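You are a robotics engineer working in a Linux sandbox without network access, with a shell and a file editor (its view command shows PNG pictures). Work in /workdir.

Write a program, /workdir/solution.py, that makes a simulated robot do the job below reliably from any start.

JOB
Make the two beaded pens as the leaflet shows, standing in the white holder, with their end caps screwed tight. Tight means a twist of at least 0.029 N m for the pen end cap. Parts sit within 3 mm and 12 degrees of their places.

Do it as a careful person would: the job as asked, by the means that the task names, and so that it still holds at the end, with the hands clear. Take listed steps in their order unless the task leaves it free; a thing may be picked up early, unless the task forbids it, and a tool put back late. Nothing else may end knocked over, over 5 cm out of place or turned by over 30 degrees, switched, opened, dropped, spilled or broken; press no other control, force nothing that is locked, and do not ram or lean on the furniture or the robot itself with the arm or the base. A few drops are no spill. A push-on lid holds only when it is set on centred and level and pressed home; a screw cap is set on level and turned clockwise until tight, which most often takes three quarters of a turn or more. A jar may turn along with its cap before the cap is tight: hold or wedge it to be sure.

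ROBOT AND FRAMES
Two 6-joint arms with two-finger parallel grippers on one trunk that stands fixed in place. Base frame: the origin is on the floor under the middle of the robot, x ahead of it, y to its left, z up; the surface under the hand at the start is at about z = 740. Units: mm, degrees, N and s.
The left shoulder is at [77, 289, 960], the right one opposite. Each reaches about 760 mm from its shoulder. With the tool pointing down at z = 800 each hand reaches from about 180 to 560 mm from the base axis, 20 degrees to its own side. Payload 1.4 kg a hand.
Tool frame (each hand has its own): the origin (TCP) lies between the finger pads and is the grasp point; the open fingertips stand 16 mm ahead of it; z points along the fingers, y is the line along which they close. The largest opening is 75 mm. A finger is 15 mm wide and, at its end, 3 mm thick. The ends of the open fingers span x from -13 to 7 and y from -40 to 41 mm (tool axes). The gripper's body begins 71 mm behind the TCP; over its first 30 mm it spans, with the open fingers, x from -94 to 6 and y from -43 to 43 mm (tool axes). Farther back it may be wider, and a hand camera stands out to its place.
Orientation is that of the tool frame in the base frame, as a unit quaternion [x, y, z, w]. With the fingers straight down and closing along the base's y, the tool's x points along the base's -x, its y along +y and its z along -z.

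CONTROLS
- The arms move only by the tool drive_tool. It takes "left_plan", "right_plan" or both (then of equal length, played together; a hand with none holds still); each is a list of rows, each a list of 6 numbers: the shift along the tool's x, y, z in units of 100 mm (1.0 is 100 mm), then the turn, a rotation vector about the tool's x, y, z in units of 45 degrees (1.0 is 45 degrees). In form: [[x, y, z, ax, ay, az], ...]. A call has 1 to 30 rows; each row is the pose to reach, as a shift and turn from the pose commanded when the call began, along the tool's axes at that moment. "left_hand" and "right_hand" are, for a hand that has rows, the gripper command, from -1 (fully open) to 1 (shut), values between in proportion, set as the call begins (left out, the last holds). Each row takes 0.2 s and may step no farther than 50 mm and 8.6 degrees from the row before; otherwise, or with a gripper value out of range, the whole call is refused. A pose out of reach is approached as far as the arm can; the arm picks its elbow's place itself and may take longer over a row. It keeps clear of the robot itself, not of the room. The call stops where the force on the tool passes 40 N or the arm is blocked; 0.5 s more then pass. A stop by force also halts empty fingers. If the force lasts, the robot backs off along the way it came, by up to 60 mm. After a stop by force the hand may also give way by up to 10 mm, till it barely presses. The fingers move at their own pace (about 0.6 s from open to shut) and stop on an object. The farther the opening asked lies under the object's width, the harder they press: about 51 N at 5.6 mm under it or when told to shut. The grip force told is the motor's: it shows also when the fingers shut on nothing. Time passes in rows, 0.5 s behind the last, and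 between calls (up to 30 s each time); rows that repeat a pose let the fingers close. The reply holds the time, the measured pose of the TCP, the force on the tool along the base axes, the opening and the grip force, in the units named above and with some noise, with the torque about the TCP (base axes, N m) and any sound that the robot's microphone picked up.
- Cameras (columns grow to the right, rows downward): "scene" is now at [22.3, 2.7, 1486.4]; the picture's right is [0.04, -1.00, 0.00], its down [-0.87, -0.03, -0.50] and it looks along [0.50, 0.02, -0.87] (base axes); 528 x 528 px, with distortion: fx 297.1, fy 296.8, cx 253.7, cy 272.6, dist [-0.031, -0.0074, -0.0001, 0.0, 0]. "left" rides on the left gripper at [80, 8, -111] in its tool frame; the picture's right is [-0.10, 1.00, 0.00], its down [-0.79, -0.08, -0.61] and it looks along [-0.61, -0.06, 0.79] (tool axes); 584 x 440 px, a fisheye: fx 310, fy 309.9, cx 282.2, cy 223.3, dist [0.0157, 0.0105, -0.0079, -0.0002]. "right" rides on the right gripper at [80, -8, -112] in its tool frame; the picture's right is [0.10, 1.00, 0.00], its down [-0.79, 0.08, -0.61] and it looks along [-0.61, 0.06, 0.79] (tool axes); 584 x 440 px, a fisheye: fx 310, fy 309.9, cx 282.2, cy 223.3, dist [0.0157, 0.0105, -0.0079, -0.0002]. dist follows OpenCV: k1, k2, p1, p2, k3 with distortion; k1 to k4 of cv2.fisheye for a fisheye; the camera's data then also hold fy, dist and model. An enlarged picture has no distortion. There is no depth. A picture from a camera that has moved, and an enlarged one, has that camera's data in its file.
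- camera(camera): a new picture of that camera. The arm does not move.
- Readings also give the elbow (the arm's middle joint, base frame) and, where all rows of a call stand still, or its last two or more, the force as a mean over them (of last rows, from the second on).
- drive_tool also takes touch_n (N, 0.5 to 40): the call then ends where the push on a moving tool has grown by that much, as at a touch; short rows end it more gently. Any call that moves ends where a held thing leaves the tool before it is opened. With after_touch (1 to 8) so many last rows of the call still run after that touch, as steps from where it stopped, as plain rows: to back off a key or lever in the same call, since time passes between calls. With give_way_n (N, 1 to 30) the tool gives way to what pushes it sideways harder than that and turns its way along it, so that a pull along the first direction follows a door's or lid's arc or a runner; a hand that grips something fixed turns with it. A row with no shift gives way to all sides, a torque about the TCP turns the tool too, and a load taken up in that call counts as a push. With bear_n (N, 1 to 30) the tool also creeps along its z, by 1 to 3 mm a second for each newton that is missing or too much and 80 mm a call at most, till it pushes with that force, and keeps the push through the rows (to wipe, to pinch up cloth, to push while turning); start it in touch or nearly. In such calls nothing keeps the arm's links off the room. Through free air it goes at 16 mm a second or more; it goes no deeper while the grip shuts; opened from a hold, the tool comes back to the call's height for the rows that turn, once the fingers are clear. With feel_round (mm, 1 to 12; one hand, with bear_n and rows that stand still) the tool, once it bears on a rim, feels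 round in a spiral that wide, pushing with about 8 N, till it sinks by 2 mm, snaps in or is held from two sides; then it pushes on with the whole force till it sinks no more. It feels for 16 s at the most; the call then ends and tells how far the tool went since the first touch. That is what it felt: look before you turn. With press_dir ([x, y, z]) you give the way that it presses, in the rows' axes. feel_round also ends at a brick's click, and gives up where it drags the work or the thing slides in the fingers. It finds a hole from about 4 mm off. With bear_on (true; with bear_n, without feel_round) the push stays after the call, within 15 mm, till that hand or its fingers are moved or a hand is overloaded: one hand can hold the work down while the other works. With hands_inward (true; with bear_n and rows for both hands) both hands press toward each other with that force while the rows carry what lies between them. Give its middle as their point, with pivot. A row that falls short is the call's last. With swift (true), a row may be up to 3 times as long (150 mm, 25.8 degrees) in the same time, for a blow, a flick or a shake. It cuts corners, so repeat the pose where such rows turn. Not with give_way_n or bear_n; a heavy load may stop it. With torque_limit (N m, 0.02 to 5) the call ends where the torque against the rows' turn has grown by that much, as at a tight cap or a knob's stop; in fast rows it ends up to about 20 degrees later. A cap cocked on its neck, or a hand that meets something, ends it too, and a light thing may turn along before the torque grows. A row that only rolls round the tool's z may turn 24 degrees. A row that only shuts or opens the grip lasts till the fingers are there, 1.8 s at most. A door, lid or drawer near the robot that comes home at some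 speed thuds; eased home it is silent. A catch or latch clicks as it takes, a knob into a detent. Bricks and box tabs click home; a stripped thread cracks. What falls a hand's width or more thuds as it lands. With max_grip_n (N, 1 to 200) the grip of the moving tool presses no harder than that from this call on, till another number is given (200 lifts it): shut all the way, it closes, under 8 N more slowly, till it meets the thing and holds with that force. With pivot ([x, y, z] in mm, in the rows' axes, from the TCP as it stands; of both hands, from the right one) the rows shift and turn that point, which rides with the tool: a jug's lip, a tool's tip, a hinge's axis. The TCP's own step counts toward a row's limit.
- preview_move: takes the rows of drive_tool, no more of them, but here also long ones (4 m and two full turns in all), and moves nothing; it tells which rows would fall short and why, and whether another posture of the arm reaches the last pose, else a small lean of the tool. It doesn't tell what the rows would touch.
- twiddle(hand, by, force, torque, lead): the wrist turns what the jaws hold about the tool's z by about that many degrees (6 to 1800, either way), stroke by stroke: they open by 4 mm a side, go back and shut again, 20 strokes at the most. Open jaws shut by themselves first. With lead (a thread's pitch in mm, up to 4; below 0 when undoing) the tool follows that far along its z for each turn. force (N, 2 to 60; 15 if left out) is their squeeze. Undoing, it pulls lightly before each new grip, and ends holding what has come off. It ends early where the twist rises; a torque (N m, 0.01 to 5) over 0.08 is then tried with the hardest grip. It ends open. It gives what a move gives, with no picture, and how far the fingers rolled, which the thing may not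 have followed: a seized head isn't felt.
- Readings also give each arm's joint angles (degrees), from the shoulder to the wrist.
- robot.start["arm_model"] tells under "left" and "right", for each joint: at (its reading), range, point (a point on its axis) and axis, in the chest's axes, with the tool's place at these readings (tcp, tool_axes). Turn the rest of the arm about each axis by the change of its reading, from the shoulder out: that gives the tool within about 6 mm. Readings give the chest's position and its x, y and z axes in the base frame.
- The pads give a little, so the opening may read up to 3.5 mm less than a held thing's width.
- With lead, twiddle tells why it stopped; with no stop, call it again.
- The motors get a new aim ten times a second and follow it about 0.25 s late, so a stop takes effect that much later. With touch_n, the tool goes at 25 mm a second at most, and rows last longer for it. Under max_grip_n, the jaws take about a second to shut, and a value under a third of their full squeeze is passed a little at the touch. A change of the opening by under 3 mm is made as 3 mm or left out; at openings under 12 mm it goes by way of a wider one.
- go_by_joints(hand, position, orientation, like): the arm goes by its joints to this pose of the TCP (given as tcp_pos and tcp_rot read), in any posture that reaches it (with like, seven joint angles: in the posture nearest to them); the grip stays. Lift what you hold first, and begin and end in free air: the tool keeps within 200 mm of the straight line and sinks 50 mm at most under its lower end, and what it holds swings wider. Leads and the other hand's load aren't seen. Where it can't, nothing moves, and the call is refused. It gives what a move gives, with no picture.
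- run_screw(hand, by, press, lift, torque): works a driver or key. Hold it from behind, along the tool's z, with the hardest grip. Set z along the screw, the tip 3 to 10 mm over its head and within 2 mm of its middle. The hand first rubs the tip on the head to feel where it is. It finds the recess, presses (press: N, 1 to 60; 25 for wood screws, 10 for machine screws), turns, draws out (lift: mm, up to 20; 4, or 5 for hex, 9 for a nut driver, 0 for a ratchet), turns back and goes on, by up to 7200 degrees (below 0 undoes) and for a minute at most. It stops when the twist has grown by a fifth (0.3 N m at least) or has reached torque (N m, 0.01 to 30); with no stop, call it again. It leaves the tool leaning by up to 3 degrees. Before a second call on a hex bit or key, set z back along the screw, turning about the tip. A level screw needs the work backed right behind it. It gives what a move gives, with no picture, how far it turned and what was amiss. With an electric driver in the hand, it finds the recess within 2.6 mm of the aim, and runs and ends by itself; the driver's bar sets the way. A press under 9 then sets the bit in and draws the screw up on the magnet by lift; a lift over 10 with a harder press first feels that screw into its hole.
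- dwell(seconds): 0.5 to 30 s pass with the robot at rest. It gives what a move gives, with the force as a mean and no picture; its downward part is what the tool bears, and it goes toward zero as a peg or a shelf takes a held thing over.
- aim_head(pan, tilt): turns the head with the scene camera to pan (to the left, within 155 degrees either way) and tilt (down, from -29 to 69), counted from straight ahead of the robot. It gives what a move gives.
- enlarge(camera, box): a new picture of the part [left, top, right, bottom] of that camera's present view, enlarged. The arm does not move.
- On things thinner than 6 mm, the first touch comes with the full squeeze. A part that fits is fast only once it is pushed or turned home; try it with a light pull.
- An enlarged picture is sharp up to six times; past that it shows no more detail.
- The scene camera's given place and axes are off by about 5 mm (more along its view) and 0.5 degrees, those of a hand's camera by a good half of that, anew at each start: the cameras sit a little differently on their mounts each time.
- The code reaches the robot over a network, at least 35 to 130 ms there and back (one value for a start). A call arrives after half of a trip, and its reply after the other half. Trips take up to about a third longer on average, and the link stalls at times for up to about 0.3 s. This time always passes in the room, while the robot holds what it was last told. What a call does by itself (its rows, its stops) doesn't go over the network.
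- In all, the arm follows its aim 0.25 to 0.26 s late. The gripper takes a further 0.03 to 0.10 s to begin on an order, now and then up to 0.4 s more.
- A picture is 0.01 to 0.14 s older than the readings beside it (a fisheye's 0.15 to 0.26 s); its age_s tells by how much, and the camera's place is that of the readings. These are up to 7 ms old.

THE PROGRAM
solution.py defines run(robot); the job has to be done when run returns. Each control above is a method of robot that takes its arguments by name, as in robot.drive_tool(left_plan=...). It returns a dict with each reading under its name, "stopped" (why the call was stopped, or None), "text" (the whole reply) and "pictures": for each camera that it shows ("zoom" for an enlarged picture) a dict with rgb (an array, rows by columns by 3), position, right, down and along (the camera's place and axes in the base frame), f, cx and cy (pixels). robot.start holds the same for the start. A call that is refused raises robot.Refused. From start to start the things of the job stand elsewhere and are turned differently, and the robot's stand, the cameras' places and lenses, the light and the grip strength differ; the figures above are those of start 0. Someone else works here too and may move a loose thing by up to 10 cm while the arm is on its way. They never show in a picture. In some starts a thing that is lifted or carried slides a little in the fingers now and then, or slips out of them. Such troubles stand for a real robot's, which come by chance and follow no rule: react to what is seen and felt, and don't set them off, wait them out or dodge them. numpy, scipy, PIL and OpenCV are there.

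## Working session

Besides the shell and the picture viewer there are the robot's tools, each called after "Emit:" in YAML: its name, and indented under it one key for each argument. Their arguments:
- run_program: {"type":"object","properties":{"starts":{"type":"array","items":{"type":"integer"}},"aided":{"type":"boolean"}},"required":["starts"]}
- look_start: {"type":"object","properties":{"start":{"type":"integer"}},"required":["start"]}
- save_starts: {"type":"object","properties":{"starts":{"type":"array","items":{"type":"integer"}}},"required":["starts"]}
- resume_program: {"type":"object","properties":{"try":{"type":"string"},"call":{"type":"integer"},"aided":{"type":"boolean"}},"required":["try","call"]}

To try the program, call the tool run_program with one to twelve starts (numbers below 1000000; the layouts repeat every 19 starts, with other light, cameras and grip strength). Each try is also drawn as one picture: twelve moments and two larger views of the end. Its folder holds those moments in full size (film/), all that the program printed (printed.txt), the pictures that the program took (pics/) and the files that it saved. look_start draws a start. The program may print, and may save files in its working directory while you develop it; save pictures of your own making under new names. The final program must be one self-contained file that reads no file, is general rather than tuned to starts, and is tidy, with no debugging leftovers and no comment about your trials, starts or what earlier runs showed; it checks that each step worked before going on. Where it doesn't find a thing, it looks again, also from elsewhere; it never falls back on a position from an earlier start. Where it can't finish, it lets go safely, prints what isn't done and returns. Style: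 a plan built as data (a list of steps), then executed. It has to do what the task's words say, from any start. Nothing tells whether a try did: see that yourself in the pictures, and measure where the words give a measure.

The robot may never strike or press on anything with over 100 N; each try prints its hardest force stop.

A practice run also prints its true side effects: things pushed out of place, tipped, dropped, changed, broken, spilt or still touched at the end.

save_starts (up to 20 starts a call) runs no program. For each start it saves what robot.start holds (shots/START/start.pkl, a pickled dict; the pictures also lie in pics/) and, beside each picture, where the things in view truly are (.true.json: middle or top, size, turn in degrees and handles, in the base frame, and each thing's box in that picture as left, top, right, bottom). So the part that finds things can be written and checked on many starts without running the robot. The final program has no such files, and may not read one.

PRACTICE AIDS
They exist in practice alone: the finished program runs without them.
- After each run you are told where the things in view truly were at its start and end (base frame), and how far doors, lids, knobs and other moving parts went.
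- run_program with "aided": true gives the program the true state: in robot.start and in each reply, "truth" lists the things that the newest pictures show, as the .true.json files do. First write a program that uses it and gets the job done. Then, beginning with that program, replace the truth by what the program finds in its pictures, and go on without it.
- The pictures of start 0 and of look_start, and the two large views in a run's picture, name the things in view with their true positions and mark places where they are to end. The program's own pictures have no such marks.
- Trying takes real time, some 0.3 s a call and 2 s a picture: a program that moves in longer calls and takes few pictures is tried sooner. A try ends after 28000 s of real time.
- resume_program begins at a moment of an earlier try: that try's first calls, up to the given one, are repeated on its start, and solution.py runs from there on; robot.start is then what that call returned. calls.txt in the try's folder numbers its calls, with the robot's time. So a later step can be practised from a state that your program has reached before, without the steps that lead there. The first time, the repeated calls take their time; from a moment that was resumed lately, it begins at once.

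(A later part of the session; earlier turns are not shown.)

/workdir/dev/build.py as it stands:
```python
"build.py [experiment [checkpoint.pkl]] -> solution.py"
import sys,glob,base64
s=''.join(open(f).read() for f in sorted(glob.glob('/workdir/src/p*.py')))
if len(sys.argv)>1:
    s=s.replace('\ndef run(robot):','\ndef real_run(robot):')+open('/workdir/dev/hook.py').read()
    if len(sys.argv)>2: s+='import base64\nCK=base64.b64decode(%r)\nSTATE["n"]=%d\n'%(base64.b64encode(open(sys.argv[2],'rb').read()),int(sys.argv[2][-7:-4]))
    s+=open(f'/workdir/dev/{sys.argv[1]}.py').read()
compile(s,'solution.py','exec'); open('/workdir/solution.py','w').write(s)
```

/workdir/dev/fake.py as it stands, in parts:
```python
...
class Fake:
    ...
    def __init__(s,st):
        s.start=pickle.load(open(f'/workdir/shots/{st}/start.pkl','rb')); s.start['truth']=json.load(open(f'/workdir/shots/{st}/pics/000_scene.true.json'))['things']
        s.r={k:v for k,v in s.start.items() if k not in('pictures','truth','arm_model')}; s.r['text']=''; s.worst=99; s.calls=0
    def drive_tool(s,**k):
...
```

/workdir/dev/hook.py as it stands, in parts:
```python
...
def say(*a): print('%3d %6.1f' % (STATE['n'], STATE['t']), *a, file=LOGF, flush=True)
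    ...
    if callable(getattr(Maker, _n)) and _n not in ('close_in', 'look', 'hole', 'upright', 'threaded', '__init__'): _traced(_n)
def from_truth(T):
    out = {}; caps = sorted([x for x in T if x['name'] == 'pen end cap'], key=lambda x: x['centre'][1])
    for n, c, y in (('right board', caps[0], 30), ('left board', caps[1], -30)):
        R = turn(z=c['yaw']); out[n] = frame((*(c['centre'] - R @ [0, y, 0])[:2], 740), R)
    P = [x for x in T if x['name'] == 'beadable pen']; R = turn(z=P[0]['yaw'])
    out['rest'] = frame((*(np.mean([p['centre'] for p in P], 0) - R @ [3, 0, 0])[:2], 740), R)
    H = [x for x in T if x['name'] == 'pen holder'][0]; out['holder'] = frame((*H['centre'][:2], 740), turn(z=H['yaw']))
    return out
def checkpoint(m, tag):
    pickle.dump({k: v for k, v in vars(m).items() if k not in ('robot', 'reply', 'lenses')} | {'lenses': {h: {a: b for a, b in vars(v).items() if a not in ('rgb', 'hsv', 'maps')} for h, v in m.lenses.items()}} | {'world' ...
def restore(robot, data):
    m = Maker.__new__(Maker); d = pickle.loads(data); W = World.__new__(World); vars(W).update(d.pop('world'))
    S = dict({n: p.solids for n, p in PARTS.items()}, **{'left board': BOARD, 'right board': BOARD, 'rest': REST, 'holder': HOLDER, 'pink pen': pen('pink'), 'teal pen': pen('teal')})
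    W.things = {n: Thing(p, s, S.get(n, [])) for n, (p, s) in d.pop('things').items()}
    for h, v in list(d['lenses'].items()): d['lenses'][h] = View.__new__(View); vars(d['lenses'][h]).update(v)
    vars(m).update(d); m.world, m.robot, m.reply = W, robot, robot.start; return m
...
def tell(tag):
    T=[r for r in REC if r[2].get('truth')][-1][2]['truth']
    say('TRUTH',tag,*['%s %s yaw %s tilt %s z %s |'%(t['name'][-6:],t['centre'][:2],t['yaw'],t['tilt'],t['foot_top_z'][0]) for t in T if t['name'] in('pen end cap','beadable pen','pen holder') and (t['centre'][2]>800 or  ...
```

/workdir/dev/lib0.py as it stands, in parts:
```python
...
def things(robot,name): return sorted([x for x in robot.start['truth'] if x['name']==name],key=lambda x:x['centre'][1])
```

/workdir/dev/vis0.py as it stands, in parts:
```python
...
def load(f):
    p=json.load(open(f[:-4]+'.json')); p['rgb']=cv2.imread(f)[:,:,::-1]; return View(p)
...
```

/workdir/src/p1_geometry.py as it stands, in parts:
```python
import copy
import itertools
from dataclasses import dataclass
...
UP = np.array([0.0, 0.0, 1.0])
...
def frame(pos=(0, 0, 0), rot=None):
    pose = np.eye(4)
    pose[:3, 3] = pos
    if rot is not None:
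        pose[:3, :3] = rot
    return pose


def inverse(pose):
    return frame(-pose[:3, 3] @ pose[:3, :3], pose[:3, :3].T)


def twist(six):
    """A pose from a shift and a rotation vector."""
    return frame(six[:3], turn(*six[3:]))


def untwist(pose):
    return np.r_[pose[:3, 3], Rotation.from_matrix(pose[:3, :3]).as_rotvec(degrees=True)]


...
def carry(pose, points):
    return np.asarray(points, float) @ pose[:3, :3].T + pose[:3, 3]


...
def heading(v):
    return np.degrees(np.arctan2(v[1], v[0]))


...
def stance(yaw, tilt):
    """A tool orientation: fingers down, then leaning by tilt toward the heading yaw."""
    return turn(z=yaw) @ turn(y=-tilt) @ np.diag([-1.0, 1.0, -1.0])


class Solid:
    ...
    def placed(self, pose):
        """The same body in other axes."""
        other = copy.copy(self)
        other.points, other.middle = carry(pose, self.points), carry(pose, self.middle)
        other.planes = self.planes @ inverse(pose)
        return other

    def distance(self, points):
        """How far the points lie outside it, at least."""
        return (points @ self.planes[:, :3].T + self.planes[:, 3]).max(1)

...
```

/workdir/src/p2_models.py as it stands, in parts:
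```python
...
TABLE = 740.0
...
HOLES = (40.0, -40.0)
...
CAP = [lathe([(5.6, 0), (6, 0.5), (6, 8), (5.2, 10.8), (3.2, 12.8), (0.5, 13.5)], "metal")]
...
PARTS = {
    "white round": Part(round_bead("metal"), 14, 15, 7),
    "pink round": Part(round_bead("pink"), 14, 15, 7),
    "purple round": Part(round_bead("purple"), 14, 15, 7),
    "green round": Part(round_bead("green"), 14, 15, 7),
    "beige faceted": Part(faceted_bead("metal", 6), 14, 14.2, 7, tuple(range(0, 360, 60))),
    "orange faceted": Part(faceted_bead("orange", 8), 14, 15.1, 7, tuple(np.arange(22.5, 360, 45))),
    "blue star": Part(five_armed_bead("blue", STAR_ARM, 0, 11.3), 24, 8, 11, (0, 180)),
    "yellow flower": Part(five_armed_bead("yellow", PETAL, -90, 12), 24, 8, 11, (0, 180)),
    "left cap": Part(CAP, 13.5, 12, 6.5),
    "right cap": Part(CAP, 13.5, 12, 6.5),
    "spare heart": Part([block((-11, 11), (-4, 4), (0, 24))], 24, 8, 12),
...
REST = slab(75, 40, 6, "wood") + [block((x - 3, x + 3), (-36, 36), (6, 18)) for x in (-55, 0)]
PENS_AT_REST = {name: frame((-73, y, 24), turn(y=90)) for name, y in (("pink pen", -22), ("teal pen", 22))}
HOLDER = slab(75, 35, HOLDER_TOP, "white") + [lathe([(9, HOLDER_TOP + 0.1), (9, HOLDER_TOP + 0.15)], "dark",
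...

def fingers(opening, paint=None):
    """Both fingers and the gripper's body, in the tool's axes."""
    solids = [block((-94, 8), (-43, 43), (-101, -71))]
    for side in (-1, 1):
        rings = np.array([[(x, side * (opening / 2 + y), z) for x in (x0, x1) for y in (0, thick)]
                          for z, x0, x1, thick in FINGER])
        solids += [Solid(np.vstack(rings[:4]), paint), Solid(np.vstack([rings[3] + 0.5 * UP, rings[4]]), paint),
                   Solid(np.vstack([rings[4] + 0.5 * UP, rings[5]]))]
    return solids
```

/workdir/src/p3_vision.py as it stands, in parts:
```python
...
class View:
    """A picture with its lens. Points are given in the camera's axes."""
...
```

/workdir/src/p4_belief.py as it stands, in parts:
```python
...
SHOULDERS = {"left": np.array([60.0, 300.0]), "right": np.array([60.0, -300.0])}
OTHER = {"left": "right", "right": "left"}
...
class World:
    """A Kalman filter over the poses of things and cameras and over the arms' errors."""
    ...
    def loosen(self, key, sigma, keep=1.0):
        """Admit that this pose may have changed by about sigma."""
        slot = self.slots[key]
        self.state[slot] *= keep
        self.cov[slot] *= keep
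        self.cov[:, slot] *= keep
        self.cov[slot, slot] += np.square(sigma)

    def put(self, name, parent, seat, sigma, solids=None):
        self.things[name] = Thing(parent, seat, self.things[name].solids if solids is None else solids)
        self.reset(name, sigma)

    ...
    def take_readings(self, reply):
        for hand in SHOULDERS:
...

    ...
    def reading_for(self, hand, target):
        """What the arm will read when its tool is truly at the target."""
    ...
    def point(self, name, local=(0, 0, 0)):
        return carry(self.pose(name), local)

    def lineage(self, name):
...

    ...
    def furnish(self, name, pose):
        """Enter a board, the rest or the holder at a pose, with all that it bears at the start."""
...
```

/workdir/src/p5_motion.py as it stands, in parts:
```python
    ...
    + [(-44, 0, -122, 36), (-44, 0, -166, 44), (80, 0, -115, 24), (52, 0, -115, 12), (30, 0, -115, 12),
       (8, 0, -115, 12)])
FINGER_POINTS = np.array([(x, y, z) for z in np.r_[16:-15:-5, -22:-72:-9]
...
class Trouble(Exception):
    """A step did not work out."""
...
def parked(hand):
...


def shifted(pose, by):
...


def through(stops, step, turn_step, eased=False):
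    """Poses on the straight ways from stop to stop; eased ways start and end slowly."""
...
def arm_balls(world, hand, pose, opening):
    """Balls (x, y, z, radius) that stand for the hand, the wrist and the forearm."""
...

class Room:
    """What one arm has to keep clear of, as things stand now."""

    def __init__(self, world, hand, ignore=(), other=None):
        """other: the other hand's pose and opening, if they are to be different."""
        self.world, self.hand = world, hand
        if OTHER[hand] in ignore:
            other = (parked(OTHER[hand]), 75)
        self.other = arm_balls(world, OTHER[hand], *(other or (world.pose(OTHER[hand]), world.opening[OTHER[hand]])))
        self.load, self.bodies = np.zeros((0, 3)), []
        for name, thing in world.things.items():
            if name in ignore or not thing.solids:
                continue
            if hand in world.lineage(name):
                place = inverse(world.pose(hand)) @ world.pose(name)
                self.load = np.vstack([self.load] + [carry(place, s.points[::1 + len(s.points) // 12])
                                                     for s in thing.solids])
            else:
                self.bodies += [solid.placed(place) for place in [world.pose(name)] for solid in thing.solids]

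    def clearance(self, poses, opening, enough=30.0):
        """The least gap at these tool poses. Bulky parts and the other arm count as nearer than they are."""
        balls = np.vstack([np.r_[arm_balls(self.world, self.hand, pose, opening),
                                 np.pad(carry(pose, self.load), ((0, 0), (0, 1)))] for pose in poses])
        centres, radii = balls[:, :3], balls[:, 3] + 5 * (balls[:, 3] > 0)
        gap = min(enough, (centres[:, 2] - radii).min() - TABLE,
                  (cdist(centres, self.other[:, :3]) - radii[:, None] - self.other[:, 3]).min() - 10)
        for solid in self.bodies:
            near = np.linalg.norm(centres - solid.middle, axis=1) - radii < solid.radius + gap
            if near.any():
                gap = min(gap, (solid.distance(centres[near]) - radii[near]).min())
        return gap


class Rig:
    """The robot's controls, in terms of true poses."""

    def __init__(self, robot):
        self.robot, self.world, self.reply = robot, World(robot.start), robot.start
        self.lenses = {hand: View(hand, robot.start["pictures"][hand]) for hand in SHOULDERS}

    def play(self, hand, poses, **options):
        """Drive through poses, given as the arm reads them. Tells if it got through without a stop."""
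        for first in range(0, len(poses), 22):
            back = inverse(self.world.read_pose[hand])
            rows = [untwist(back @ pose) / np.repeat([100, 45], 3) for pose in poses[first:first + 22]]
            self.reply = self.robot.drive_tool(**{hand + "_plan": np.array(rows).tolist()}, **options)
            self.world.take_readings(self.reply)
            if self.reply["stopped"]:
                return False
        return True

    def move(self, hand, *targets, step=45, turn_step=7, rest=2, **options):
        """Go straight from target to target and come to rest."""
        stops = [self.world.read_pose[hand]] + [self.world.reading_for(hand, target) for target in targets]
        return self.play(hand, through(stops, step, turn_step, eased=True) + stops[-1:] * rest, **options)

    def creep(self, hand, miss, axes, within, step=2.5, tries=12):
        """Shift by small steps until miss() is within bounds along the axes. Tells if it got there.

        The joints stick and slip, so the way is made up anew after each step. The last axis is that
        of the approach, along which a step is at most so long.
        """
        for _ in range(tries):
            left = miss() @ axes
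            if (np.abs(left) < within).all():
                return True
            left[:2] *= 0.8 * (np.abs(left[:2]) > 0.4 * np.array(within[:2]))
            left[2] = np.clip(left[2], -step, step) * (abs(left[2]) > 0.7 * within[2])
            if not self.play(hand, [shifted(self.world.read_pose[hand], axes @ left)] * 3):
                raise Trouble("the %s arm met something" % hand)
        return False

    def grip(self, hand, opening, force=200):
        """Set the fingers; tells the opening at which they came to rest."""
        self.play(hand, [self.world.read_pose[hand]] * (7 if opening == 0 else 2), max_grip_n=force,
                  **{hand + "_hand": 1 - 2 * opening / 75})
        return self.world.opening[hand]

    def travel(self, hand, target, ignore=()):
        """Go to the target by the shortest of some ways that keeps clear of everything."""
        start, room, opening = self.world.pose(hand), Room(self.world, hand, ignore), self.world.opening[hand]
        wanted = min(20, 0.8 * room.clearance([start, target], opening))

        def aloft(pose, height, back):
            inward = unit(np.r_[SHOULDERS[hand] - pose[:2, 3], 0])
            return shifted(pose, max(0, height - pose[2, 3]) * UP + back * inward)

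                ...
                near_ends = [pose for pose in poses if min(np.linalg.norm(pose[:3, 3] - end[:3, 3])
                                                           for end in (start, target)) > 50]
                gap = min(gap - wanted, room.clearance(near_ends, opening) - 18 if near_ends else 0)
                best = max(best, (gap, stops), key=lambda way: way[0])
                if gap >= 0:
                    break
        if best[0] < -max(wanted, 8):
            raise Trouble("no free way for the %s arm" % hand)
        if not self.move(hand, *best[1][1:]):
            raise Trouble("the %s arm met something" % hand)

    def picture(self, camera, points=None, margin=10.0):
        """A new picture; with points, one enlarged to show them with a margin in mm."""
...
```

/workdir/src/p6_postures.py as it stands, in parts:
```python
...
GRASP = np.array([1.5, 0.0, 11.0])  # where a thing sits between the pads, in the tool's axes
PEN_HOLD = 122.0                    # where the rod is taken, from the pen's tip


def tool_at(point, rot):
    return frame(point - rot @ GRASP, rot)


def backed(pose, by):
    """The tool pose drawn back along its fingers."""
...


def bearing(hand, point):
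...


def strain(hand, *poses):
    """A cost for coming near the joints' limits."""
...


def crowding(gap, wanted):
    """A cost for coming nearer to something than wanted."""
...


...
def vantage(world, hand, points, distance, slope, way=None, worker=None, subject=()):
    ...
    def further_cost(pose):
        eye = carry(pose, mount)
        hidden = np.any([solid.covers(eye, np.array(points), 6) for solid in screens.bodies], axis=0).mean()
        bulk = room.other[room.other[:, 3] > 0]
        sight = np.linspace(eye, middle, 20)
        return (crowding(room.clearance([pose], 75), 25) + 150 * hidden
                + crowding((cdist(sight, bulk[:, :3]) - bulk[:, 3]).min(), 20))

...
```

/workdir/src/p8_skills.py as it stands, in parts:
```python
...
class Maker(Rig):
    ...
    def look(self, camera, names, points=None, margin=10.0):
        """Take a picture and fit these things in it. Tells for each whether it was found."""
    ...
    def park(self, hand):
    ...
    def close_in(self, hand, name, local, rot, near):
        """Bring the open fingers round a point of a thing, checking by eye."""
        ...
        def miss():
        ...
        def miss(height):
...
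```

```bash
cd /workdir && python3 - <<'E'
p='src/p5_motion.py'; s=open(p).read()
old=s[s.index("class Room:"):s.index("class Rig:")]
new='''class Room:
    """What one arm has to keep clear of, as things stand now."""

    def __init__(self, world, hand, ignore=(), other=None):
        """other: the other hand's pose and opening, if they are to be different; if ignored, it is parked."""
        self.world, self.hand, mate = world, hand, OTHER[hand]
        pose, opening = other or ((parked(mate), 75) if mate in ignore else (world.pose(mate), world.opening[mate]))
        self.other = arm_balls(world, mate, pose, opening)
        self.other = self.other[self.other[:, 3] > 0]
        self.mate = [solid.placed(pose) for solid in fingers(round(opening))]
        self.load, self.bodies = np.zeros((0, 3)), []
        for name, thing in world.things.items():
            if name in ignore or not thing.solids:
                continue
            if hand in world.lineage(name):
                place = inverse(world.pose(hand)) @ world.pose(name)
                self.load = np.vstack([self.load] + [carry(place, s.points[::1 + len(s.points) // 12])
                                                     for s in thing.solids])
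            else:
                self.bodies += [solid.placed(place) for place in [world.pose(name)] for solid in thing.solids]

    def clearance(self, poses, opening, enough=30.0):
        """The least gap at these tool poses. Bulky parts count as nearer than they are."""
        balls = np.vstack([np.r_[arm_balls(self.world, self.hand, pose, opening),
                                 np.pad(carry(pose, self.load), ((0, 0), (0, 1)))] for pose in poses])
        centres, radii = balls[:, :3], balls[:, 3] + 5 * (balls[:, 3] > 0)
        gap = min(enough, (centres[:, 2] - radii).min() - TABLE,
                  (cdist(centres, self.other[:, :3]) - radii[:, None] - 1.2 * self.other[:, 3]).min())
        for solid in self.bodies + self.mate:
            near = np.linalg.norm(centres - solid.middle, axis=1) - radii < solid.radius + gap
            if near.any():
                gap = min(gap, (solid.distance(centres[near]) - radii[near]).min())
        return gap


'''
s=s.replace(old,new)
s=s.replace("""       (8, 0, -115, 12)])""","""       (8, 0, -115, 12)] + [(x, y, -71, 0) for x in (-94, 8) for y in range(-43, 44, 17)])""")
old=s[s.index("    def __init__(self, robot):"):s.index("    def travel(")]
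new='''    def __init__(self, robot):
        self.robot, self.world, self.reply = robot, World(robot.start), robot.start
        self.lenses = {hand: View(hand, robot.start["pictures"][hand]) for hand in SHOULDERS}
        self.aim = dict(self.world.read_pose)  # the poses last commanded, as the arms would read them

    def play(self, hand, poses, **options):
        """Drive through poses, given as the arm reads them. Tells if it got through without a stop."""
        for first in range(0, len(poses), 22):
            back, batch = inverse(self.aim[hand]), poses[first:first + 22]
            rows = [untwist(back @ pose) / np.repeat([100, 45], 3) for pose in batch]
            self.reply = self.robot.drive_tool(**{hand + "_plan": np.array(rows).tolist()}, **options)
            self.world.take_readings(self.reply)
            self.aim[hand] = self.world.read_pose[hand] if self.reply["stopped"] else batch[-1]
            if self.reply["stopped"]:
                return False
        return True

    def move(self, hand, *targets, step=45, turn_step=7, **options):
        """Go straight from target to target and come to rest."""
        stops = [self.aim[hand]] + [self.world.reading_for(hand, target) for target in targets]
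        if not self.play(hand, through(stops, step, turn_step, eased=True) + stops[-1:] * 2, **options):
            raise Trouble("the %s arm met something" % hand)

    def creep(self, hand, miss, axes, within, step=2.5, tries=12):
        """Shift by small steps until miss() is within bounds along the axes. Tells if it got there.

        The joints stick and slip, so the way is made up anew after each step. The last axis is that
        of the approach, along which a step is at most so long.
        """
        for _ in range(tries):
            left = miss() @ axes
            if (np.abs(left) < within).all():
                return True
            left[:2] *= 0.8 * (np.abs(left[:2]) > 0.4 * np.array(within[:2]))
            left[2] = np.clip(left[2], -step, step) * (abs(left[2]) > 0.7 * within[2])
            if not self.play(hand, [shifted(self.aim[hand], axes @ left)] * 3):
                raise Trouble("the %s arm met something" % hand)
        return False

    def grip(self, hand, opening, force=200):
        """Set the fingers; tells the opening at which they came to rest."""
        self.play(hand, [self.aim[hand]] * (7 if opening == 0 else 2), max_grip_n=force,
                  **{hand + "_hand": 1 - 2 * opening / 75})
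        return self.world.opening[hand]

'''
s=s.replace(old,new)
s=s.replace("""        if not self.move(hand, *best[1][1:]):
            raise Trouble("the %s arm met something" % hand)
""","""        self.move(hand, *best[1][1:])
        lag = untwist(inverse(self.aim[hand]) @ self.world.read_pose[hand])
        self.aim[hand] = self.aim[hand] @ twist(lag * (0.3 if np.linalg.norm(lag) < 8 else 1))  # allow for sag
""")
open(p,'w').write(s)

p='src/p2_models.py'; s=open(p).read()
s=s.replace("def fingers(opening","@functools.lru_cache(maxsize=64)\ndef fingers(opening")
open(p,'w').write(s)
p='src/p1_geometry.py'; s=open(p).read()
s=s.replace("import itertools","import functools\nimport itertools")
open(p,'w').write(s)

p='src/p6_postures.py'; s=open(p).read()
s=s.replace("""        bulk = room.other[room.other[:, 3] > 0]
""","").replace("crowding((cdist(sight, bulk[:, :3]) - bulk[:, 3]).min(), 20))","crowding((cdist(sight, room.other[:, :3]) - room.other[:, 3]).min(), 20))")
s=s.replace("""PEN_HOLD = 122.0                    # where the rod is taken, from the pen's tip
""","""PEN_HOLD = 122.0                    # where the rod is taken, from the pen's tip
BARREL_HOLD = 57.0                  # where the barrel is held against turning
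CAP_HOLD = 154.5                    # where the cap is taken on its thread
STROKE_OPENING = 26.0
""")
s+='''

def screwing_postures(world, name):
    """Which hand holds the pen's barrel and how; the other's tilt, and its first and last heading in a stroke."""
    barrel, cap = world.point(name, BARREL_HOLD * UP), world.point(name, CAP_HOLD * UP)
    stack = [other for other in world.things if name in world.lineage(other)]
    asides, options = np.arange(-80, 81, 10), []
    for holder in SHOULDERS:
        room = Room(world, holder, ignore=[OTHER[holder]] + stack[:-1])
        for aside, tilt in itertools.product(asides, range(58, 77, 3)):
            tool = tool_at(barrel, stance(bearing(holder, barrel) + aside, tilt))
            cost = (aside / 40) ** 2 + strain(holder, tool)
            if cost < 60:
                options.append((cost + crowding(room.clearance([tool, backed(tool, 40)], 26), 12), (holder, tool)))

    def strokes(option):
        turner = OTHER[option[0]]
        room = Room(world, turner, ignore=stack, other=(option[1], 12))
        yaws, choices = bearing(turner, cap) + asides, []
        for tilt in range(26, 67, 8):
            tools = [tool_at(cap, stance(yaw, tilt)) for yaw in yaws]
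            costs = [strain(turner, tool) for tool in tools]
            costs = [cost if cost > 60 else cost + crowding(room.clearance([tool], STROKE_OPENING), 14)
                     for cost, tool in zip(costs, tools)]
            choices += [(max(costs[k:k + n + 1]) + (8 - n) ** 2 + ((tilt - 34) / 10) ** 2
                         + (asides[k] + 5 * n) ** 2 / 900, (tilt, yaws[k + n], yaws[k]))
                        for n in range(3, 9) for k in range(len(yaws) - n)]
        return min(choices)

    holder, tool = cheapest(options, lambda option: strokes(option)[0], "screwing the cap of the " + name)[1]
    return holder, tool[:3, :3], *strokes((holder, tool))[1]
'''
open(p,'w').write(s)
E
cat > /tmp/hold.py <<'E'
import glob,pickle,sys,json,time
for f in sorted(glob.glob('/workdir/src/p[1-6]*.py')): exec(open(f).read())
src=open('/workdir/dev/hook.py').read(); exec(src[src.index('def from_truth'):src.index('def checkpoint')])
np.set_printoptions(precision=1,suppress=True,linewidth=200)
ORD={'pink pen':['white round','beige faceted','yellow flower','pink round','left cap'],'teal pen':['purple round','blue star','orange faceted','green round','right cap']}
_ch=cheapest
def cheapest(*a):
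    global C; r=_ch(*a); C=r[0]; return r
for st in range(19):
    s=pickle.load(open(f'/workdir/shots/{st}/start.pkl','rb')); T=json.load(open(f'/workdir/shots/{st}/pics/000_scene.true.json'))['things']
    W=World(s)
    for n,p in from_truth(T).items(): W.furnish(n,p)
    holes=sorted(HOLES,key=lambda x:-W.point('holder',(x,0,0))[1]); out=''
    for pn,x in zip(ORD,holes):
        W.put(pn,'holder',frame((x,0,6)),[0]*6); z=80
        for n in ORD[pn]: t=W.things.pop(n); W.things[n]=t; W.put(n,pn,frame((0,0,z)),[0]*6); z+=PARTS[n].height
        t=W.things.pop(ORD[pn][-1]); W.things[ORD[pn][-1]]=t
        t0=time.time(); h,rot,tilt,a,b=screwing_postures(W,pn)
        out+=f' | {pn[:4]} hold {h[0]} yaw {heading(rot[:,2]):4.0f} tilt {np.degrees(np.arccos(-rot[2,2])):.0f} turn tilt {tilt} {a:4.0f}..{b:4.0f} cost {C:3.0f} {time.time()-t0:.1f}s'
    print(st,out)
E
python3 /tmp/hold.py
```

```text
0  | pink hold l yaw  -48 tilt 67 turn tilt 50  102..  52 cost  16 4.2s | teal hold r yaw   96 tilt 67 turn tilt 34   -6.. -86 cost   3 4.1s
1  | pink hold r yaw  103 tilt 67 turn tilt 34    7.. -73 cost   3 1.6s | teal hold r yaw   89 tilt 67 turn tilt 34  -12.. -92 cost   3 4.2s
2  | pink hold r yaw   44 tilt 67 turn tilt 34  -43..-103 cost  12 3.4s | teal hold r yaw   39 tilt 67 turn tilt 34  -52..-102 cost  13 6.8s
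3  | pink hold r yaw   99 tilt 67 turn tilt 34    6.. -74 cost   6 1.9s | teal hold r yaw   95 tilt 67 turn tilt 34   -3.. -83 cost   3 5.6s
4  | pink hold r yaw   73 tilt 67 turn tilt 34  -12.. -72 cost   9 2.7s | teal hold r yaw   45 tilt 67 turn tilt 58  -57.. -87 cost  35 2.9s
5  | pink hold r yaw   81 tilt 67 turn tilt 34  -17.. -97 cost   3 4.0s | teal hold r yaw  103 tilt 61 turn tilt 58  -33.. -93 cost  18 3.0s
6  | pink hold l yaw  -80 tilt 67 turn tilt 42   89..  19 cost   4 3.5s | teal hold r yaw  101 tilt 67 turn tilt 42   -3.. -73 cost   7 2.1s
7  | pink hold l yaw  -64 tilt 67 turn tilt 58   87..  37 cost  21 2.3s | teal hold r yaw   90 tilt 61 turn tilt 66  -40.. -90 cost  24 2.5s
8  | pink hold l yaw  -90 tilt 67 turn tilt 34   86..   6 cost   3 5.3s | teal hold l yaw  -76 tilt 67 turn tilt 58   81..  21 cost  13 1.2s
9  | pink hold r yaw   84 tilt 67 turn tilt 34  -17.. -97 cost   3 4.1s | teal hold r yaw   98 tilt 67 turn tilt 34    6.. -74 cost   4 3.1s
10  | pink hold r yaw   58 tilt 64 turn tilt 58  -43.. -93 cost  23 2.1s | teal hold r yaw   92 tilt 61 turn tilt 66  -30.. -90 cost  23 3.5s
11  | pink hold r yaw   67 tilt 64 turn tilt 42  -37..-107 cost  11 3.5s | teal hold r yaw   39 tilt 67 turn tilt 34  -45..-105 cost  10 5.0s
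12  | pink hold r yaw   66 tilt 67 turn tilt 34  -31..-101 cost   5 2.9s | teal hold r yaw   89 tilt 67 turn tilt 34   -8.. -88 cost   3 3.9s
13  | pink hold r yaw   87 tilt 67 turn tilt 34   -8.. -78 cost   4 3.8s | teal hold r yaw   89 tilt 61 turn tilt 66  -31.. -91 cost  25 2.3s
14  | pink hold l yaw  -92 tilt 67 turn tilt 50   71..  11 cost  10 1.4s | teal hold r yaw   61 tilt 67 turn tilt 34  -31..-101 cost   4 5.6s
15  | pink hold r yaw   86 tilt 67 turn tilt 34  -10.. -90 cost   3 3.4s | teal hold r yaw   89 tilt 67 turn tilt 34   -6.. -86 cost   3 4.1s
16  | pink hold r yaw   76 tilt 67 turn tilt 34  -25..-105 cost   3 2.4s | teal hold r yaw   88 tilt 67 turn tilt 34  -12.. -92 cost   3 4.6s
17  | pink hold r yaw   63 tilt 67 turn tilt 34  -22.. -92 cost   6 2.5s | teal hold r yaw   96 tilt 61 turn tilt 58  -39.. -99 cost  18 4.0s
18  | pink hold l yaw  -78 tilt 61 turn tilt 66   81..  41 cost  43 1.7s | teal hold r yaw   97 tilt 61 turn tilt 66  -37.. -97 cost  19 5.1s
```

```bash
cd /workdir && cat >> dev/hook.py <<'E'
def resync(m):
    m.world.take_readings(m.robot.start if 'left_tcp_pos' in m.robot.start else m.robot.dwell(seconds=0.5))
    if not hasattr(m,'aim'): m.aim=dict(m.world.read_pose)
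E
cat > dev/x2.py <<'E'
def main(robot):
    m=restore(robot,CK); W=m.world; resync(m); pn,cap='pink pen','left cap'
    m.grip('left',28); del W.things[cap]; W.put(cap,pn,frame(147*UP),(.3,.3,.5,1,1,.01),CAP); W.loosen(pn,(0,0,0,1,1,0))
    m.move('left',backed(W.pose('left'),50)); m.look('right',[pn,cap],[W.point(pn,z*UP) for z in (40,170)]); tell('set')
    holder,rot,tilt,first,last=screwing_postures(W,pn); turner=OTHER[holder]; say(holder,tilt,first,last)
    m.park(turner); m.grip(holder,26)
    m.travel(holder,backed(tool_at(W.point(pn,BARREL_HOLD*UP),rot),45))
    m.look(holder,[holder,'holder',pn])
    m.close_in(holder,pn,BARREL_HOLD*UP,rot,30)
    m.grip(holder,0,25); W.loosen(pn,(.2,.2,.3,1,1,0)); m.look(holder,[pn]); tell('held')
    m.grip(turner,STROKE_OPENING)
    m.travel(turner,backed(tool_at(W.point(pn,CAP_HOLD*UP),stance(first,tilt)),40))
    m.look(turner,[turner,pn,cap])
    m.close_in(turner,cap,7.5*UP,stance(first,tilt),20); m.plan=(holder,turner,tilt,first,last); checkpoint(m,'ready')
    def torque(tag,n=5,s=1):
        R=[robot.dwell(seconds=s) for _ in range(n)]
        say('TORQUE',tag,*[(h,[r[h+'_wrist_torque'][2] for r in R],np.mean([r[h+'_wrist_force'] for r in R],0)) for h in (turner,holder)])
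    def swing(y0,y1,dz,**k):
        c=W.point(cap,(7.5+dz)*UP); ys=np.linspace(y0,y1,int(abs(y1-y0)/6)+2)[1:]
        m.play(turner,[W.reading_for(turner,tool_at(c,stance(y,tilt))) for y in list(ys)+[y1]*2],**k)
    torque('free',6,4)
    for k in range(12):
        m.grip(turner,0,15)
        swing(first,last,-3,torque_limit=0.05); torque('turned %d'%k,4,.5); stopped=m.reply['stopped']
        m.grip(turner,STROKE_OPENING); W.loosen(pn,(0,0,0,.7,.7,0))
        swing(heading(W.pose(turner)[:3,2]),first,1); m.look(turner,[cap],[W.point(cap,z*UP) for z in (-25,10)]); tell('back %d'%k)
        m.creep(turner,lambda:W.point(cap,7.5*UP)-W.point(turner,GRASP),stance(first,tilt),(1.5,1,1.5),tries=4); checkpoint(m,'stroke')
E
python3 dev/build.py x2 runs/011_start2/ck_285.pkl
```

```text
(no output)
```

Emit:
resume_program:
  try: "runs/011_start2"
  call: 285
  aided: true

```text
start 2: the program ran to its end; ended at 632 s after 168 calls; force stops 0; side effects: bead pen pink is still touched; picture: runs/013_start2/film.png
truly, at the start (base frame, mm): pen holder middle [488.0, 78.0, 760.0], turned 78.0 degrees; beadable pen middle [344.0, 128.0, 764.0], turned -83.0 degrees; round bead middle [537.0, 310.0, 769.0], turned -69.0 degrees; faceted bead middle [376.0, -201.0, 769.0], turned -120.0 degrees; flower bead middle [500.0, 238.0, 774.0], turned -69.0 degrees; round bead middle [483.0, -136.0, 769.0], turned -120.0 degrees; beadable pen middle [387.0, 133.0, 764.0], turned -83.0 degrees; round bead middle [428.0, -231.0, 769.0], turned -120.0 degrees; star bead middle [431.0, -106.0, 774.0], turned -120.0 degrees; faceted bead middle [557.0, 258.0, 769.0], turned -69.0 degrees; round bead middle [462.0, 340.0, 769.0], turned -69.0 degrees;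 pen end cap middle [481.0, 289.0, 769.0], turned -69.0 degrees; pen end cap middle [455.0, -183.0, 769.0], turned -120.0 degrees; short divider middle [390.0, -620.0, 764.0], turned -90.0 degrees; long divider middle [430.0, -620.0, 764.0], turned -90.0 degrees; short divider middle [470.0, -620.0, 764.0], turned -90.0 degrees
truly, at the end (base frame, mm): pen holder middle [489.0, 78.0, 760.0], turned 78.0 degrees; beadable pen middle [497.0, 117.0, 822.0], turned -39.0 degrees; round bead middle [497.0, 117.0, 833.0], turned -94.0 degrees; faceted bead middle [497.0, 117.0, 847.0], turned -82.0 degrees; flower bead middle [496.0, 117.0, 866.0], turned -29.0 degrees; round bead middle [497.0, 117.0, 885.0], turned -101.0 degrees; beadable pen middle [387.0, 133.0, 764.0], turned -159.0 degrees; faceted bead middle [556.0, 259.0, 769.0], turned -69.0 degrees; round bead middle [461.0, 340.0, 769.0], turned -70.0 degrees; pen end cap middle [497.0, 117.0, 899.0], turned -39.0 degrees; pen rest middle [365.0, 134.0, 752.0], turned -83.0 degrees; pin board middle [508.0, 299.0, 754.0], turned -69.0 degrees; cube bead middle [517.0, 361.0, 768.0], turned -70.0 degrees; heart bead middle [403.0, -153.0, 774.0], turned -120.0 degrees; pen leaflet middle [723.0, 295.0, 873.0], turned -84.0 degrees; pin board middle [429.0, -168.0, 754.0], turned -120.0 degrees
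```

```bash
cd /workdir && grep -v "fit .* OK" runs/013_start2/log.txt | sed "s/holder \[48[0-9.]*, 78.0\] yaw 78.0 tilt 0 z 740.0 |//; s/array//g" | grep -v "play .* 3  \|play left 2 \|play left 7 \|CHECK"| cut -c1-230
```

```text
287  351.0 play left 4  at [471.9 114.  943.8] err [-2.62  0.94 -9.83] 1.6 F [0.1, -0.6, -0.6] w 27.8 0.1  
288  351.0 TRUTH set  le pen [497.0, 117.0] yaw -38.0 tilt 1 z 746.0 | nd cap [498.0, 116.0] yaw -57.0 tilt 1 z 893.0 |
288  351.0 right 34 -42.60017041264808 -102.60017041264808
288  351.0 == park left
289  358.0 play left 13  at [ 357.5  341.8 1065.2] err [ 0.3  -0.17 -4.73] 1.2 F [-0.3, -0.2, -0.3] w 27.8 0.1  
290  359.2 play right 2 {'max_grip_n': 200, 'right_hand': 0.31} at [482.8  35.2 949.8] err [ 0.1  0.5 -0.2] 0.2 F [-1.2, -0.5, 0.2] w 25.9 0.1  
291  362.2 play right 12  at [464.1  83.3 827.9] err [0.7  1.23 1.58] 0.6 F [0.6, -0.1, -0.1] w 25.9 0.1  
293  364.9 play right 8  at [488.9 107.1 812.7] err [0.19 0.8  1.17] 0.4 F [-0.4, -0.8, 0.0] w 25.9 0.1  
300  372.6 play right 7 {'max_grip_n': 25, 'right_hand': 1.0} at [493.7 110.4 809.4] err [0.83 0.36 2.45] 0.3 F [0.1, -0.9, 1.1] w 11.1 23.1  
301  372.6 TRUTH held  le pen [497.0, 117.0] yaw -38.0 tilt 1 z 746.0 | nd cap [497.0, 118.0] yaw -57.0 tilt 1 z 893.0 |
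303  377.1 play left 14  at [479.5 140.3 941.1] err [-3.09  3.36 -2.36] 0.6 F [-0.7, 0.5, -0.2] w 27.8 0.1  
304  377.1    fit left left FAIL 0.37 [ 0.4   0.02 -0.18 -0.03 -0.01  0.11]
318  412.9 TORQUE free ('left', [-0.04, -0.03, -0.03, -0.02, -0.01, 0.0], ([-0.63,  0.25,  0.02])) ('right', [-0.02, 0.01, 0.01, -0.03, -0.03, -0.06], ([-0.27, -0.73,  1.  ]))
320  420.0 play left 13 {'torque_limit': 0.05} at [499.9 120.8 910.5] err [-2.55 -0.96  2.69] 0.6 F [-2.1, 0.0, 1.1] w 10.7 20.3  
324  424.2 TORQUE turned 0 ('left', [0.01, 0.03, 0.01, 0.0], ([-1.35, -0.1 ,  1.18])) ('right', [0.01, 0.02, 0.0, 0.0], ([-0.65, -0.68,  0.4 ]))
326  428.6 play left 13  at [496.3 122.  906.3] err [-1.56  1.84 -5.66] 0.5 F [0.8, 0.2, 0.3] w 25.5 0.1  
327  428.6 TRUTH back 0  le pen [497.0, 117.0] yaw -38.0 tilt 0 z 746.0 | nd cap [497.0, 118.0] yaw -123.0 tilt 0 z 893.0 |
333  440.4 play left 13 {'torque_limit': 0.05} at [500.  120.1 913. ] err [-2.25 -0.77  5.  ] 0.9 F [-2.3, 0.3, 2.5] w 10.7 17.7  
337  444.6 TORQUE turned 1 ('left', [0.01, 0.01, -0.03, 0.01], ([-1.23,  0.  ,  1.93])) ('right', [-0.01, -0.01, -0.01, -0.01], ([ 0.35, -0.45,  0.8 ]))
339  449.0 play left 13  at [496.3 121.5 906.6] err [-1.45  2.15 -5.42] 0.9 F [1.2, 0.7, 0.7] w 25.5 0.1  
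340  449.0 TRUTH back 1  le pen [497.0, 117.0] yaw -38.0 tilt 0 z 746.0 | nd cap [498.0, 118.0] yaw -173.0 tilt 0 z 893.0 |
346  460.7 play left 13 {'torque_limit': 0.05} at [500.6 120.  912.8] err [-1.9  -0.54  4.92] 0.5 F [-1.5, 0.2, 1.9] w 11.1 19.3  
350  464.9 TORQUE turned 2 ('left', [-0.02, 0.01, -0.05, 0.05], ([-1.72,  0.15,  2.05])) ('right', [-0.03, -0.01, -0.01, 0.02], ([-0.25, -0.28,  0.82]))
352  469.3 play left 13  at [496.2 121.8 906.6] err [-1.66  2.9  -5.41] 0.7 F [1.2, 0.4, -0.7] w 26.3 0.0  
353  469.3 TRUTH back 2  le pen [497.0, 117.0] yaw -38.0 tilt 0 z 746.0 | nd cap [498.0, 117.0] yaw 128.0 tilt 0 z 893.0 |
356  477.6 play left 13 {'torque_limit': 0.05} at [500.6 120.  912.4] err [-1.77 -0.12  4.55] 0.3 F [-1.7, -0.2, 1.6] w 11.1 10.5  
360  481.8 TORQUE turned 3 ('left', [0.05, 0.01, 0.01, -0.03], ([-1.63,  0.22,  1.65])) ('right', [-0.02, -0.02, -0.03, 0.01], ([-0.28, -0.33,  0.8 ]))
362  486.1 play left 13  at [496.4 121.9 906.7] err [-1.32  3.36 -5.21] 0.8 F [0.3, 0.1, 0.0] w 26.3 0.0  
363  486.1 TRUTH back 3  le pen [497.0, 117.0] yaw -38.0 tilt 0 z 746.0 | nd cap [498.0, 117.0] yaw 67.0 tilt 0 z 893.0 |
366  494.4 play left 13 {'torque_limit': 0.05} at [500.6 120.4 910.8] err [-2.02  0.59  2.88] 0.2 F [-2.3, 0.2, 0.9] w 10.7 21.3  
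370  498.6 TORQUE turned 4 ('left', [0.01, 0.04, 0.01, 0.05], ([-1.3 ,  1.02,  0.93])) ('right', [0.03, 0.03, 0.01, 0.02], ([-0.02, -0.75,  0.88]))
372  502.8 play left 12  at [496.8 121.4 906.7] err [-1.02  3.01 -5.3 ] 0.7 F [1.7, -0.4, 1.2] w 25.5 0.2  
373  502.8 TRUTH back 4  le pen [497.0, 117.0] yaw -38.0 tilt 0 z 746.0 | nd cap [498.0, 117.0] yaw 10.0 tilt 0 z 893.0 |
377  511.8 play left 13 {'torque_limit': 0.05} at [500.2 119.3 913.6] err [-2.54 -0.53  5.77] 0.5 F [-2.4, 1.3, 2.3] w 11.1 19.7  
381  516.0 TORQUE turned 5 ('left', [0.01, 0.0, 0.01, -0.03], ([-2.12,  0.33,  1.48])) ('right', [0.0, 0.01, 0.01, 0.02], ([-0.57, -0.42,  0.98]))
383  520.4 play left 13  at [496.5 121.8 906.4] err [-1.49  3.67 -5.6 ] 0.6 F [-0.4, 1.0, 0.0] w 25.9 0.0  
384  520.4 TRUTH back 5  le pen [497.0, 117.0] yaw -38.0 tilt 0 z 746.0 | nd cap [498.0, 117.0] yaw -49.0 tilt 0 z 893.0 |
387  529.1 play left 13 {'torque_limit': 0.05} at [500.3 119.3 911.6] err [-2.31 -0.41  3.82] 0.2 F [-1.3, 0.1, 1.2] w 11.1 18.6  
391  533.3 TORQUE turned 6 ('left', [-0.01, 0.01, 0.01, 0.02], ([-1.8 ,  0.12,  1.2 ])) ('right', [-0.01, -0.01, 0.01, -0.01], ([ 0.02, -0.5 ,  0.88]))
393  537.5 play left 12  at [497.  121.2 907. ] err [-1.04  3.11 -4.97] 0.7 F [1.2, 0.1, -0.6] w 26.3 0.0  
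394  537.5 TRUTH back 6  le pen [497.0, 117.0] yaw -38.0 tilt 0 z 746.0 | nd cap [497.0, 117.0] yaw -110.0 tilt 0 z 893.0 |
400  549.9 play left 13 {'torque_limit': 0.05} at [500.3 118.9 911.6] err [-2.18 -0.69  3.83] 0.3 F [0.2, -0.9, 1.2] w 10.4 20.9  
404  554.1 TORQUE turned 7 ('left', [0.03, 0.0, 0.0, 0.01], ([-1.1 , -0.32,  1.22])) ('right', [-0.02, 0.03, -0.02, -0.01], ([ 0.1 , -0.65,  0.7 ]))
406  558.4 play left 13  at [497.4 120.5 906.7] err [-0.42  2.57 -5.26] 0.7 F [1.8, 0.3, 0.5] w 25.5 0.1  
407  558.4 TRUTH back 7  le pen [497.0, 117.0] yaw -38.0 tilt 0 z 746.0 | nd cap [497.0, 117.0] yaw -171.0 tilt 0 z 893.0 |
411  567.8 play left 13 {'torque_limit': 0.05} at [500.5 119.6 913.2] err [-1.92 -0.11  5.43] 0.4 F [-1.9, 0.5, 1.7] w 11.1 20.6  
415  572.0 TORQUE turned 8 ('left', [0.03, 0.0, -0.02, 0.0], ([-2.33,  0.45,  2.08])) ('right', [-0.03, 0.04, -0.03, 0.05], ([-0.25, -0.62,  0.72]))
417  576.2 play left 12  at [497.4 121.  906.7] err [-0.38  2.92 -5.26] 0.7 F [1.9, 0.5, -0.3] w 25.9 0.0  
418  576.2 TRUTH back 8  le pen [497.0, 117.0] yaw -39.0 tilt 0 z 746.0 | nd cap [498.0, 117.0] yaw 130.0 tilt 0 z 893.0 |
422  585.3 play left 13 {'torque_limit': 0.05} at [500.3 118.6 912.9] err [-2.27 -1.03  5.13] 0.7 F [-4.4, 0.1, 1.3] w 11.1 17.9  
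426  589.5 TORQUE turned 9 ('left', [0.03, 0.0, 0.01, 0.01], ([-2.1, -0.3,  1.7])) ('right', [-0.01, 0.0, -0.01, -0.01], ([-0.22, -0.4 ,  0.92]))
428  593.9 play left 13  at [497.1 120.7 906.6] err [-0.59  2.82 -5.33] 0.6 F [1.3, 0.4, 1.0] w 25.9 0.1  
429  593.9 TRUTH back 9  le pen [497.0, 117.0] yaw -39.0 tilt 0 z 746.0 | nd cap [497.0, 117.0] yaw 67.0 tilt 0 z 892.0 |
433  603.3 play left 13 {'torque_limit': 0.05} at [500.4 119.2 911.8] err [-1.84 -0.49  4.24] 0.3 F [-1.6, 0.0, 1.9] w 10.7 9.3  
437  607.5 TORQUE turned 10 ('left', [-0.02, 0.02, 0.02, 0.03], ([-1.7 ,  0.03,  1.38])) ('right', [-0.02, 0.01, 0.03, 0.0], ([ 0.05, -0.4 ,  0.42]))
439  611.7 play left 12  at [497.5 120.9 906.3] err [ 0.    2.97 -5.61] 0.7 F [1.9, 0.6, -0.9] w 25.9 0.1  
440  611.7 TRUTH back 10  le pen [498.0, 117.0] yaw -39.0 tilt 0 z 746.0 | nd cap [498.0, 117.0] yaw 9.0 tilt 0 z 892.0 |
444  621.1 play left 13 {'torque_limit': 0.05} at [500.2 118.4 911.9] err [-2.21 -1.11  4.32] 0.4 F [-2.1, -0.3, 1.5] w 10.7 17.3  
448  625.4 TORQUE turned 11 ('left', [-0.01, -0.01, -0.01, -0.01], ([-1.43,  0.28,  1.15])) ('right', [0.03, 0.0, 0.03, -0.02], ([ 0.  , -0.72,  0.7 ]))
450  629.5 play left 12  at [497.2 121.1 907.1] err [-0.44  3.11 -4.77] 0.5 F [1.4, 0.7, 0.3] w 25.5 0.1  
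451  629.5 TRUTH back 11  le pen [497.0, 117.0] yaw -39.0 tilt 0 z 746.0 | nd cap [497.0, 117.0] yaw -39.0 tilt 0 z 892.0 |
```

View /workdir/runs/013_start2/film.png

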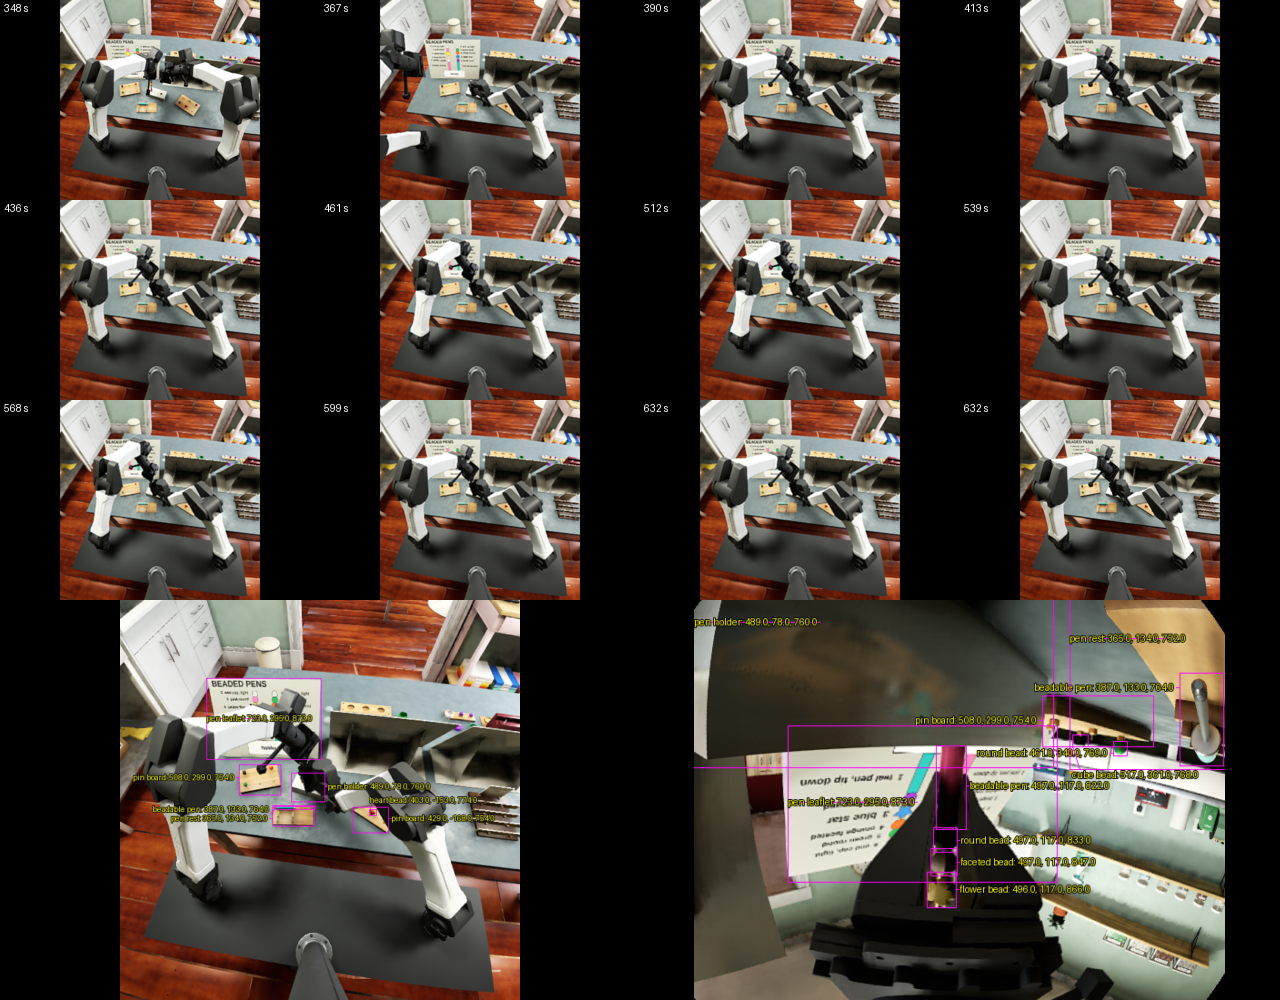

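```bash
cd /workdir && ls runs/013_start2/ck_*; tail -1 runs/013_start2/calls.txt; cat > dev/x2.py <<'E'
def main(robot):
    m=restore(robot,CK); W=m.world; resync(m); pn,cap='pink pen','left cap'
    holder,turner,tilt,first,last=m.plan
    def torque(tag,n=5,s=1):
        R=[robot.dwell(seconds=s) for _ in range(n)]
        say('TORQUE',tag,*[(h,np.mean([r[h+'_wrist_torque'] for r in R],0)*100,np.mean([r[h+'_wrist_force'] for r in R],0)) for h in (turner,holder)])
    def swing(y0,y1,dz,step=6,**k):
        c=W.point(cap,(7.5+dz)*UP); ys=np.linspace(y0,y1,int(abs(y1-y0)/step)+2)[1:]
        m.play(turner,[W.reading_for(turner,tool_at(c,stance(y,tilt))) for y in list(ys)+[y1]*2],**k)
    for k in range(5):
        m.grip(turner,0,15); torque('shut',16,.5)
        swing(first,last,1,3,torque_limit=0.05); say('heading',heading(W.pose(turner)[:3,2])); torque('turned %d'%k,16,.5); m.look(turner,[],[W.point(cap,z*UP) for z in (-25,10)]); tell('turned')
        m.grip(turner,STROKE_OPENING); W.loosen(pn,(0,0,0,.7,.7,0)); torque('open',16,.5)
        swing(heading(W.pose(turner)[:3,2]),first,4); m.look(turner,[cap],[W.point(cap,z*UP) for z in (-25,10)]); tell('back %d'%k)
        m.creep(turner,lambda:W.point(cap,7.5*UP)-W.point(turner,GRASP),stance(first,tilt),(1.5,1,1.5),tries=4); checkpoint(m,'stroke')
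E
python3 dev/build.py x2 runs/013_start2/ck_453.pkl
```

```text
runs/013_start2/ck_312.pkl
runs/013_start2/ck_331.pkl
runs/013_start2/ck_344.pkl
runs/013_start2/ck_354.pkl
runs/013_start2/ck_364.pkl
runs/013_start2/ck_375.pkl
runs/013_start2/ck_385.pkl
runs/013_start2/ck_398.pkl
runs/013_start2/ck_409.pkl
runs/013_start2/ck_420.pkl
runs/013_start2/ck_431.pkl
runs/013_start2/ck_442.pkl
runs/013_start2/ck_453.pkl
453 632.0 s drive_tool
```

Emit:
resume_program:
  try: "runs/013_start2"
  call: 453
  aided: true

```text
start 2: the program ran to its end; ended at 968 s after 283 calls; force stops 0; side effects: bead pen pink is still touched; picture: runs/014_start2/film.png
truly, at the start (base frame, mm): pen holder middle [488.0, 78.0, 760.0], turned 78.0 degrees; beadable pen middle [344.0, 128.0, 764.0], turned -83.0 degrees; round bead middle [537.0, 310.0, 769.0], turned -69.0 degrees; faceted bead middle [376.0, -201.0, 769.0], turned -120.0 degrees; flower bead middle [500.0, 238.0, 774.0], turned -69.0 degrees; round bead middle [483.0, -136.0, 769.0], turned -120.0 degrees; beadable pen middle [387.0, 133.0, 764.0], turned -83.0 degrees; round bead middle [428.0, -231.0, 769.0], turned -120.0 degrees; star bead middle [431.0, -106.0, 774.0], turned -120.0 degrees; faceted bead middle [557.0, 258.0, 769.0], turned -69.0 degrees; round bead middle [462.0, 340.0, 769.0], turned -69.0 degrees; pen end cap middle [481.0, 289.0, 769.0], turned -69.0 degrees; pen end cap middle [455.0, -183.0, 769.0], turned -120.0 degrees; short divider middle [390.0, -620.0, 764.0], turned -90.0 degrees; long divider middle [430.0, -620.0, 764.0], turned -90.0 degrees; short divider middle [470.0, -620.0, 764.0], turned -90.0 degrees
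truly, at the end (base frame, mm): pen holder middle [489.0, 78.0, 760.0], turned 78.0 degrees; beadable pen middle [497.0, 117.0, 822.0], turned -41.0 degrees; round bead middle [497.0, 117.0, 833.0], turned -96.0 degrees; faceted bead middle [497.0, 117.0, 847.0], turned -83.0 degrees; flower bead middle [497.0, 118.0, 866.0], turned -31.0 degrees; round bead middle [497.0, 117.0, 885.0], turned -103.0 degrees; beadable pen middle [387.0, 133.0, 764.0], turned -159.0 degrees; star bead middle [431.0, -105.0, 774.0], turned -120.0 degrees; faceted bead middle [556.0, 259.0, 769.0], turned -69.0 degrees; round bead middle [461.0, 340.0, 769.0], turned -70.0 degrees; pen end cap middle [497.0, 117.0, 899.0], turned 25.0 degrees; pen rest middle [365.0, 134.0, 752.0], turned -83.0 degrees; pin board middle [508.0, 299.0, 754.0], turned -69.0 degrees; cube bead middle [517.0, 361.0, 768.0], turned -70.0 degrees; heart bead middle [403.0, -153.0, 774.0], turned -120.0 degrees; pen leaflet middle [723.0, 295.0, 873.0], turned -84.0 degrees
```

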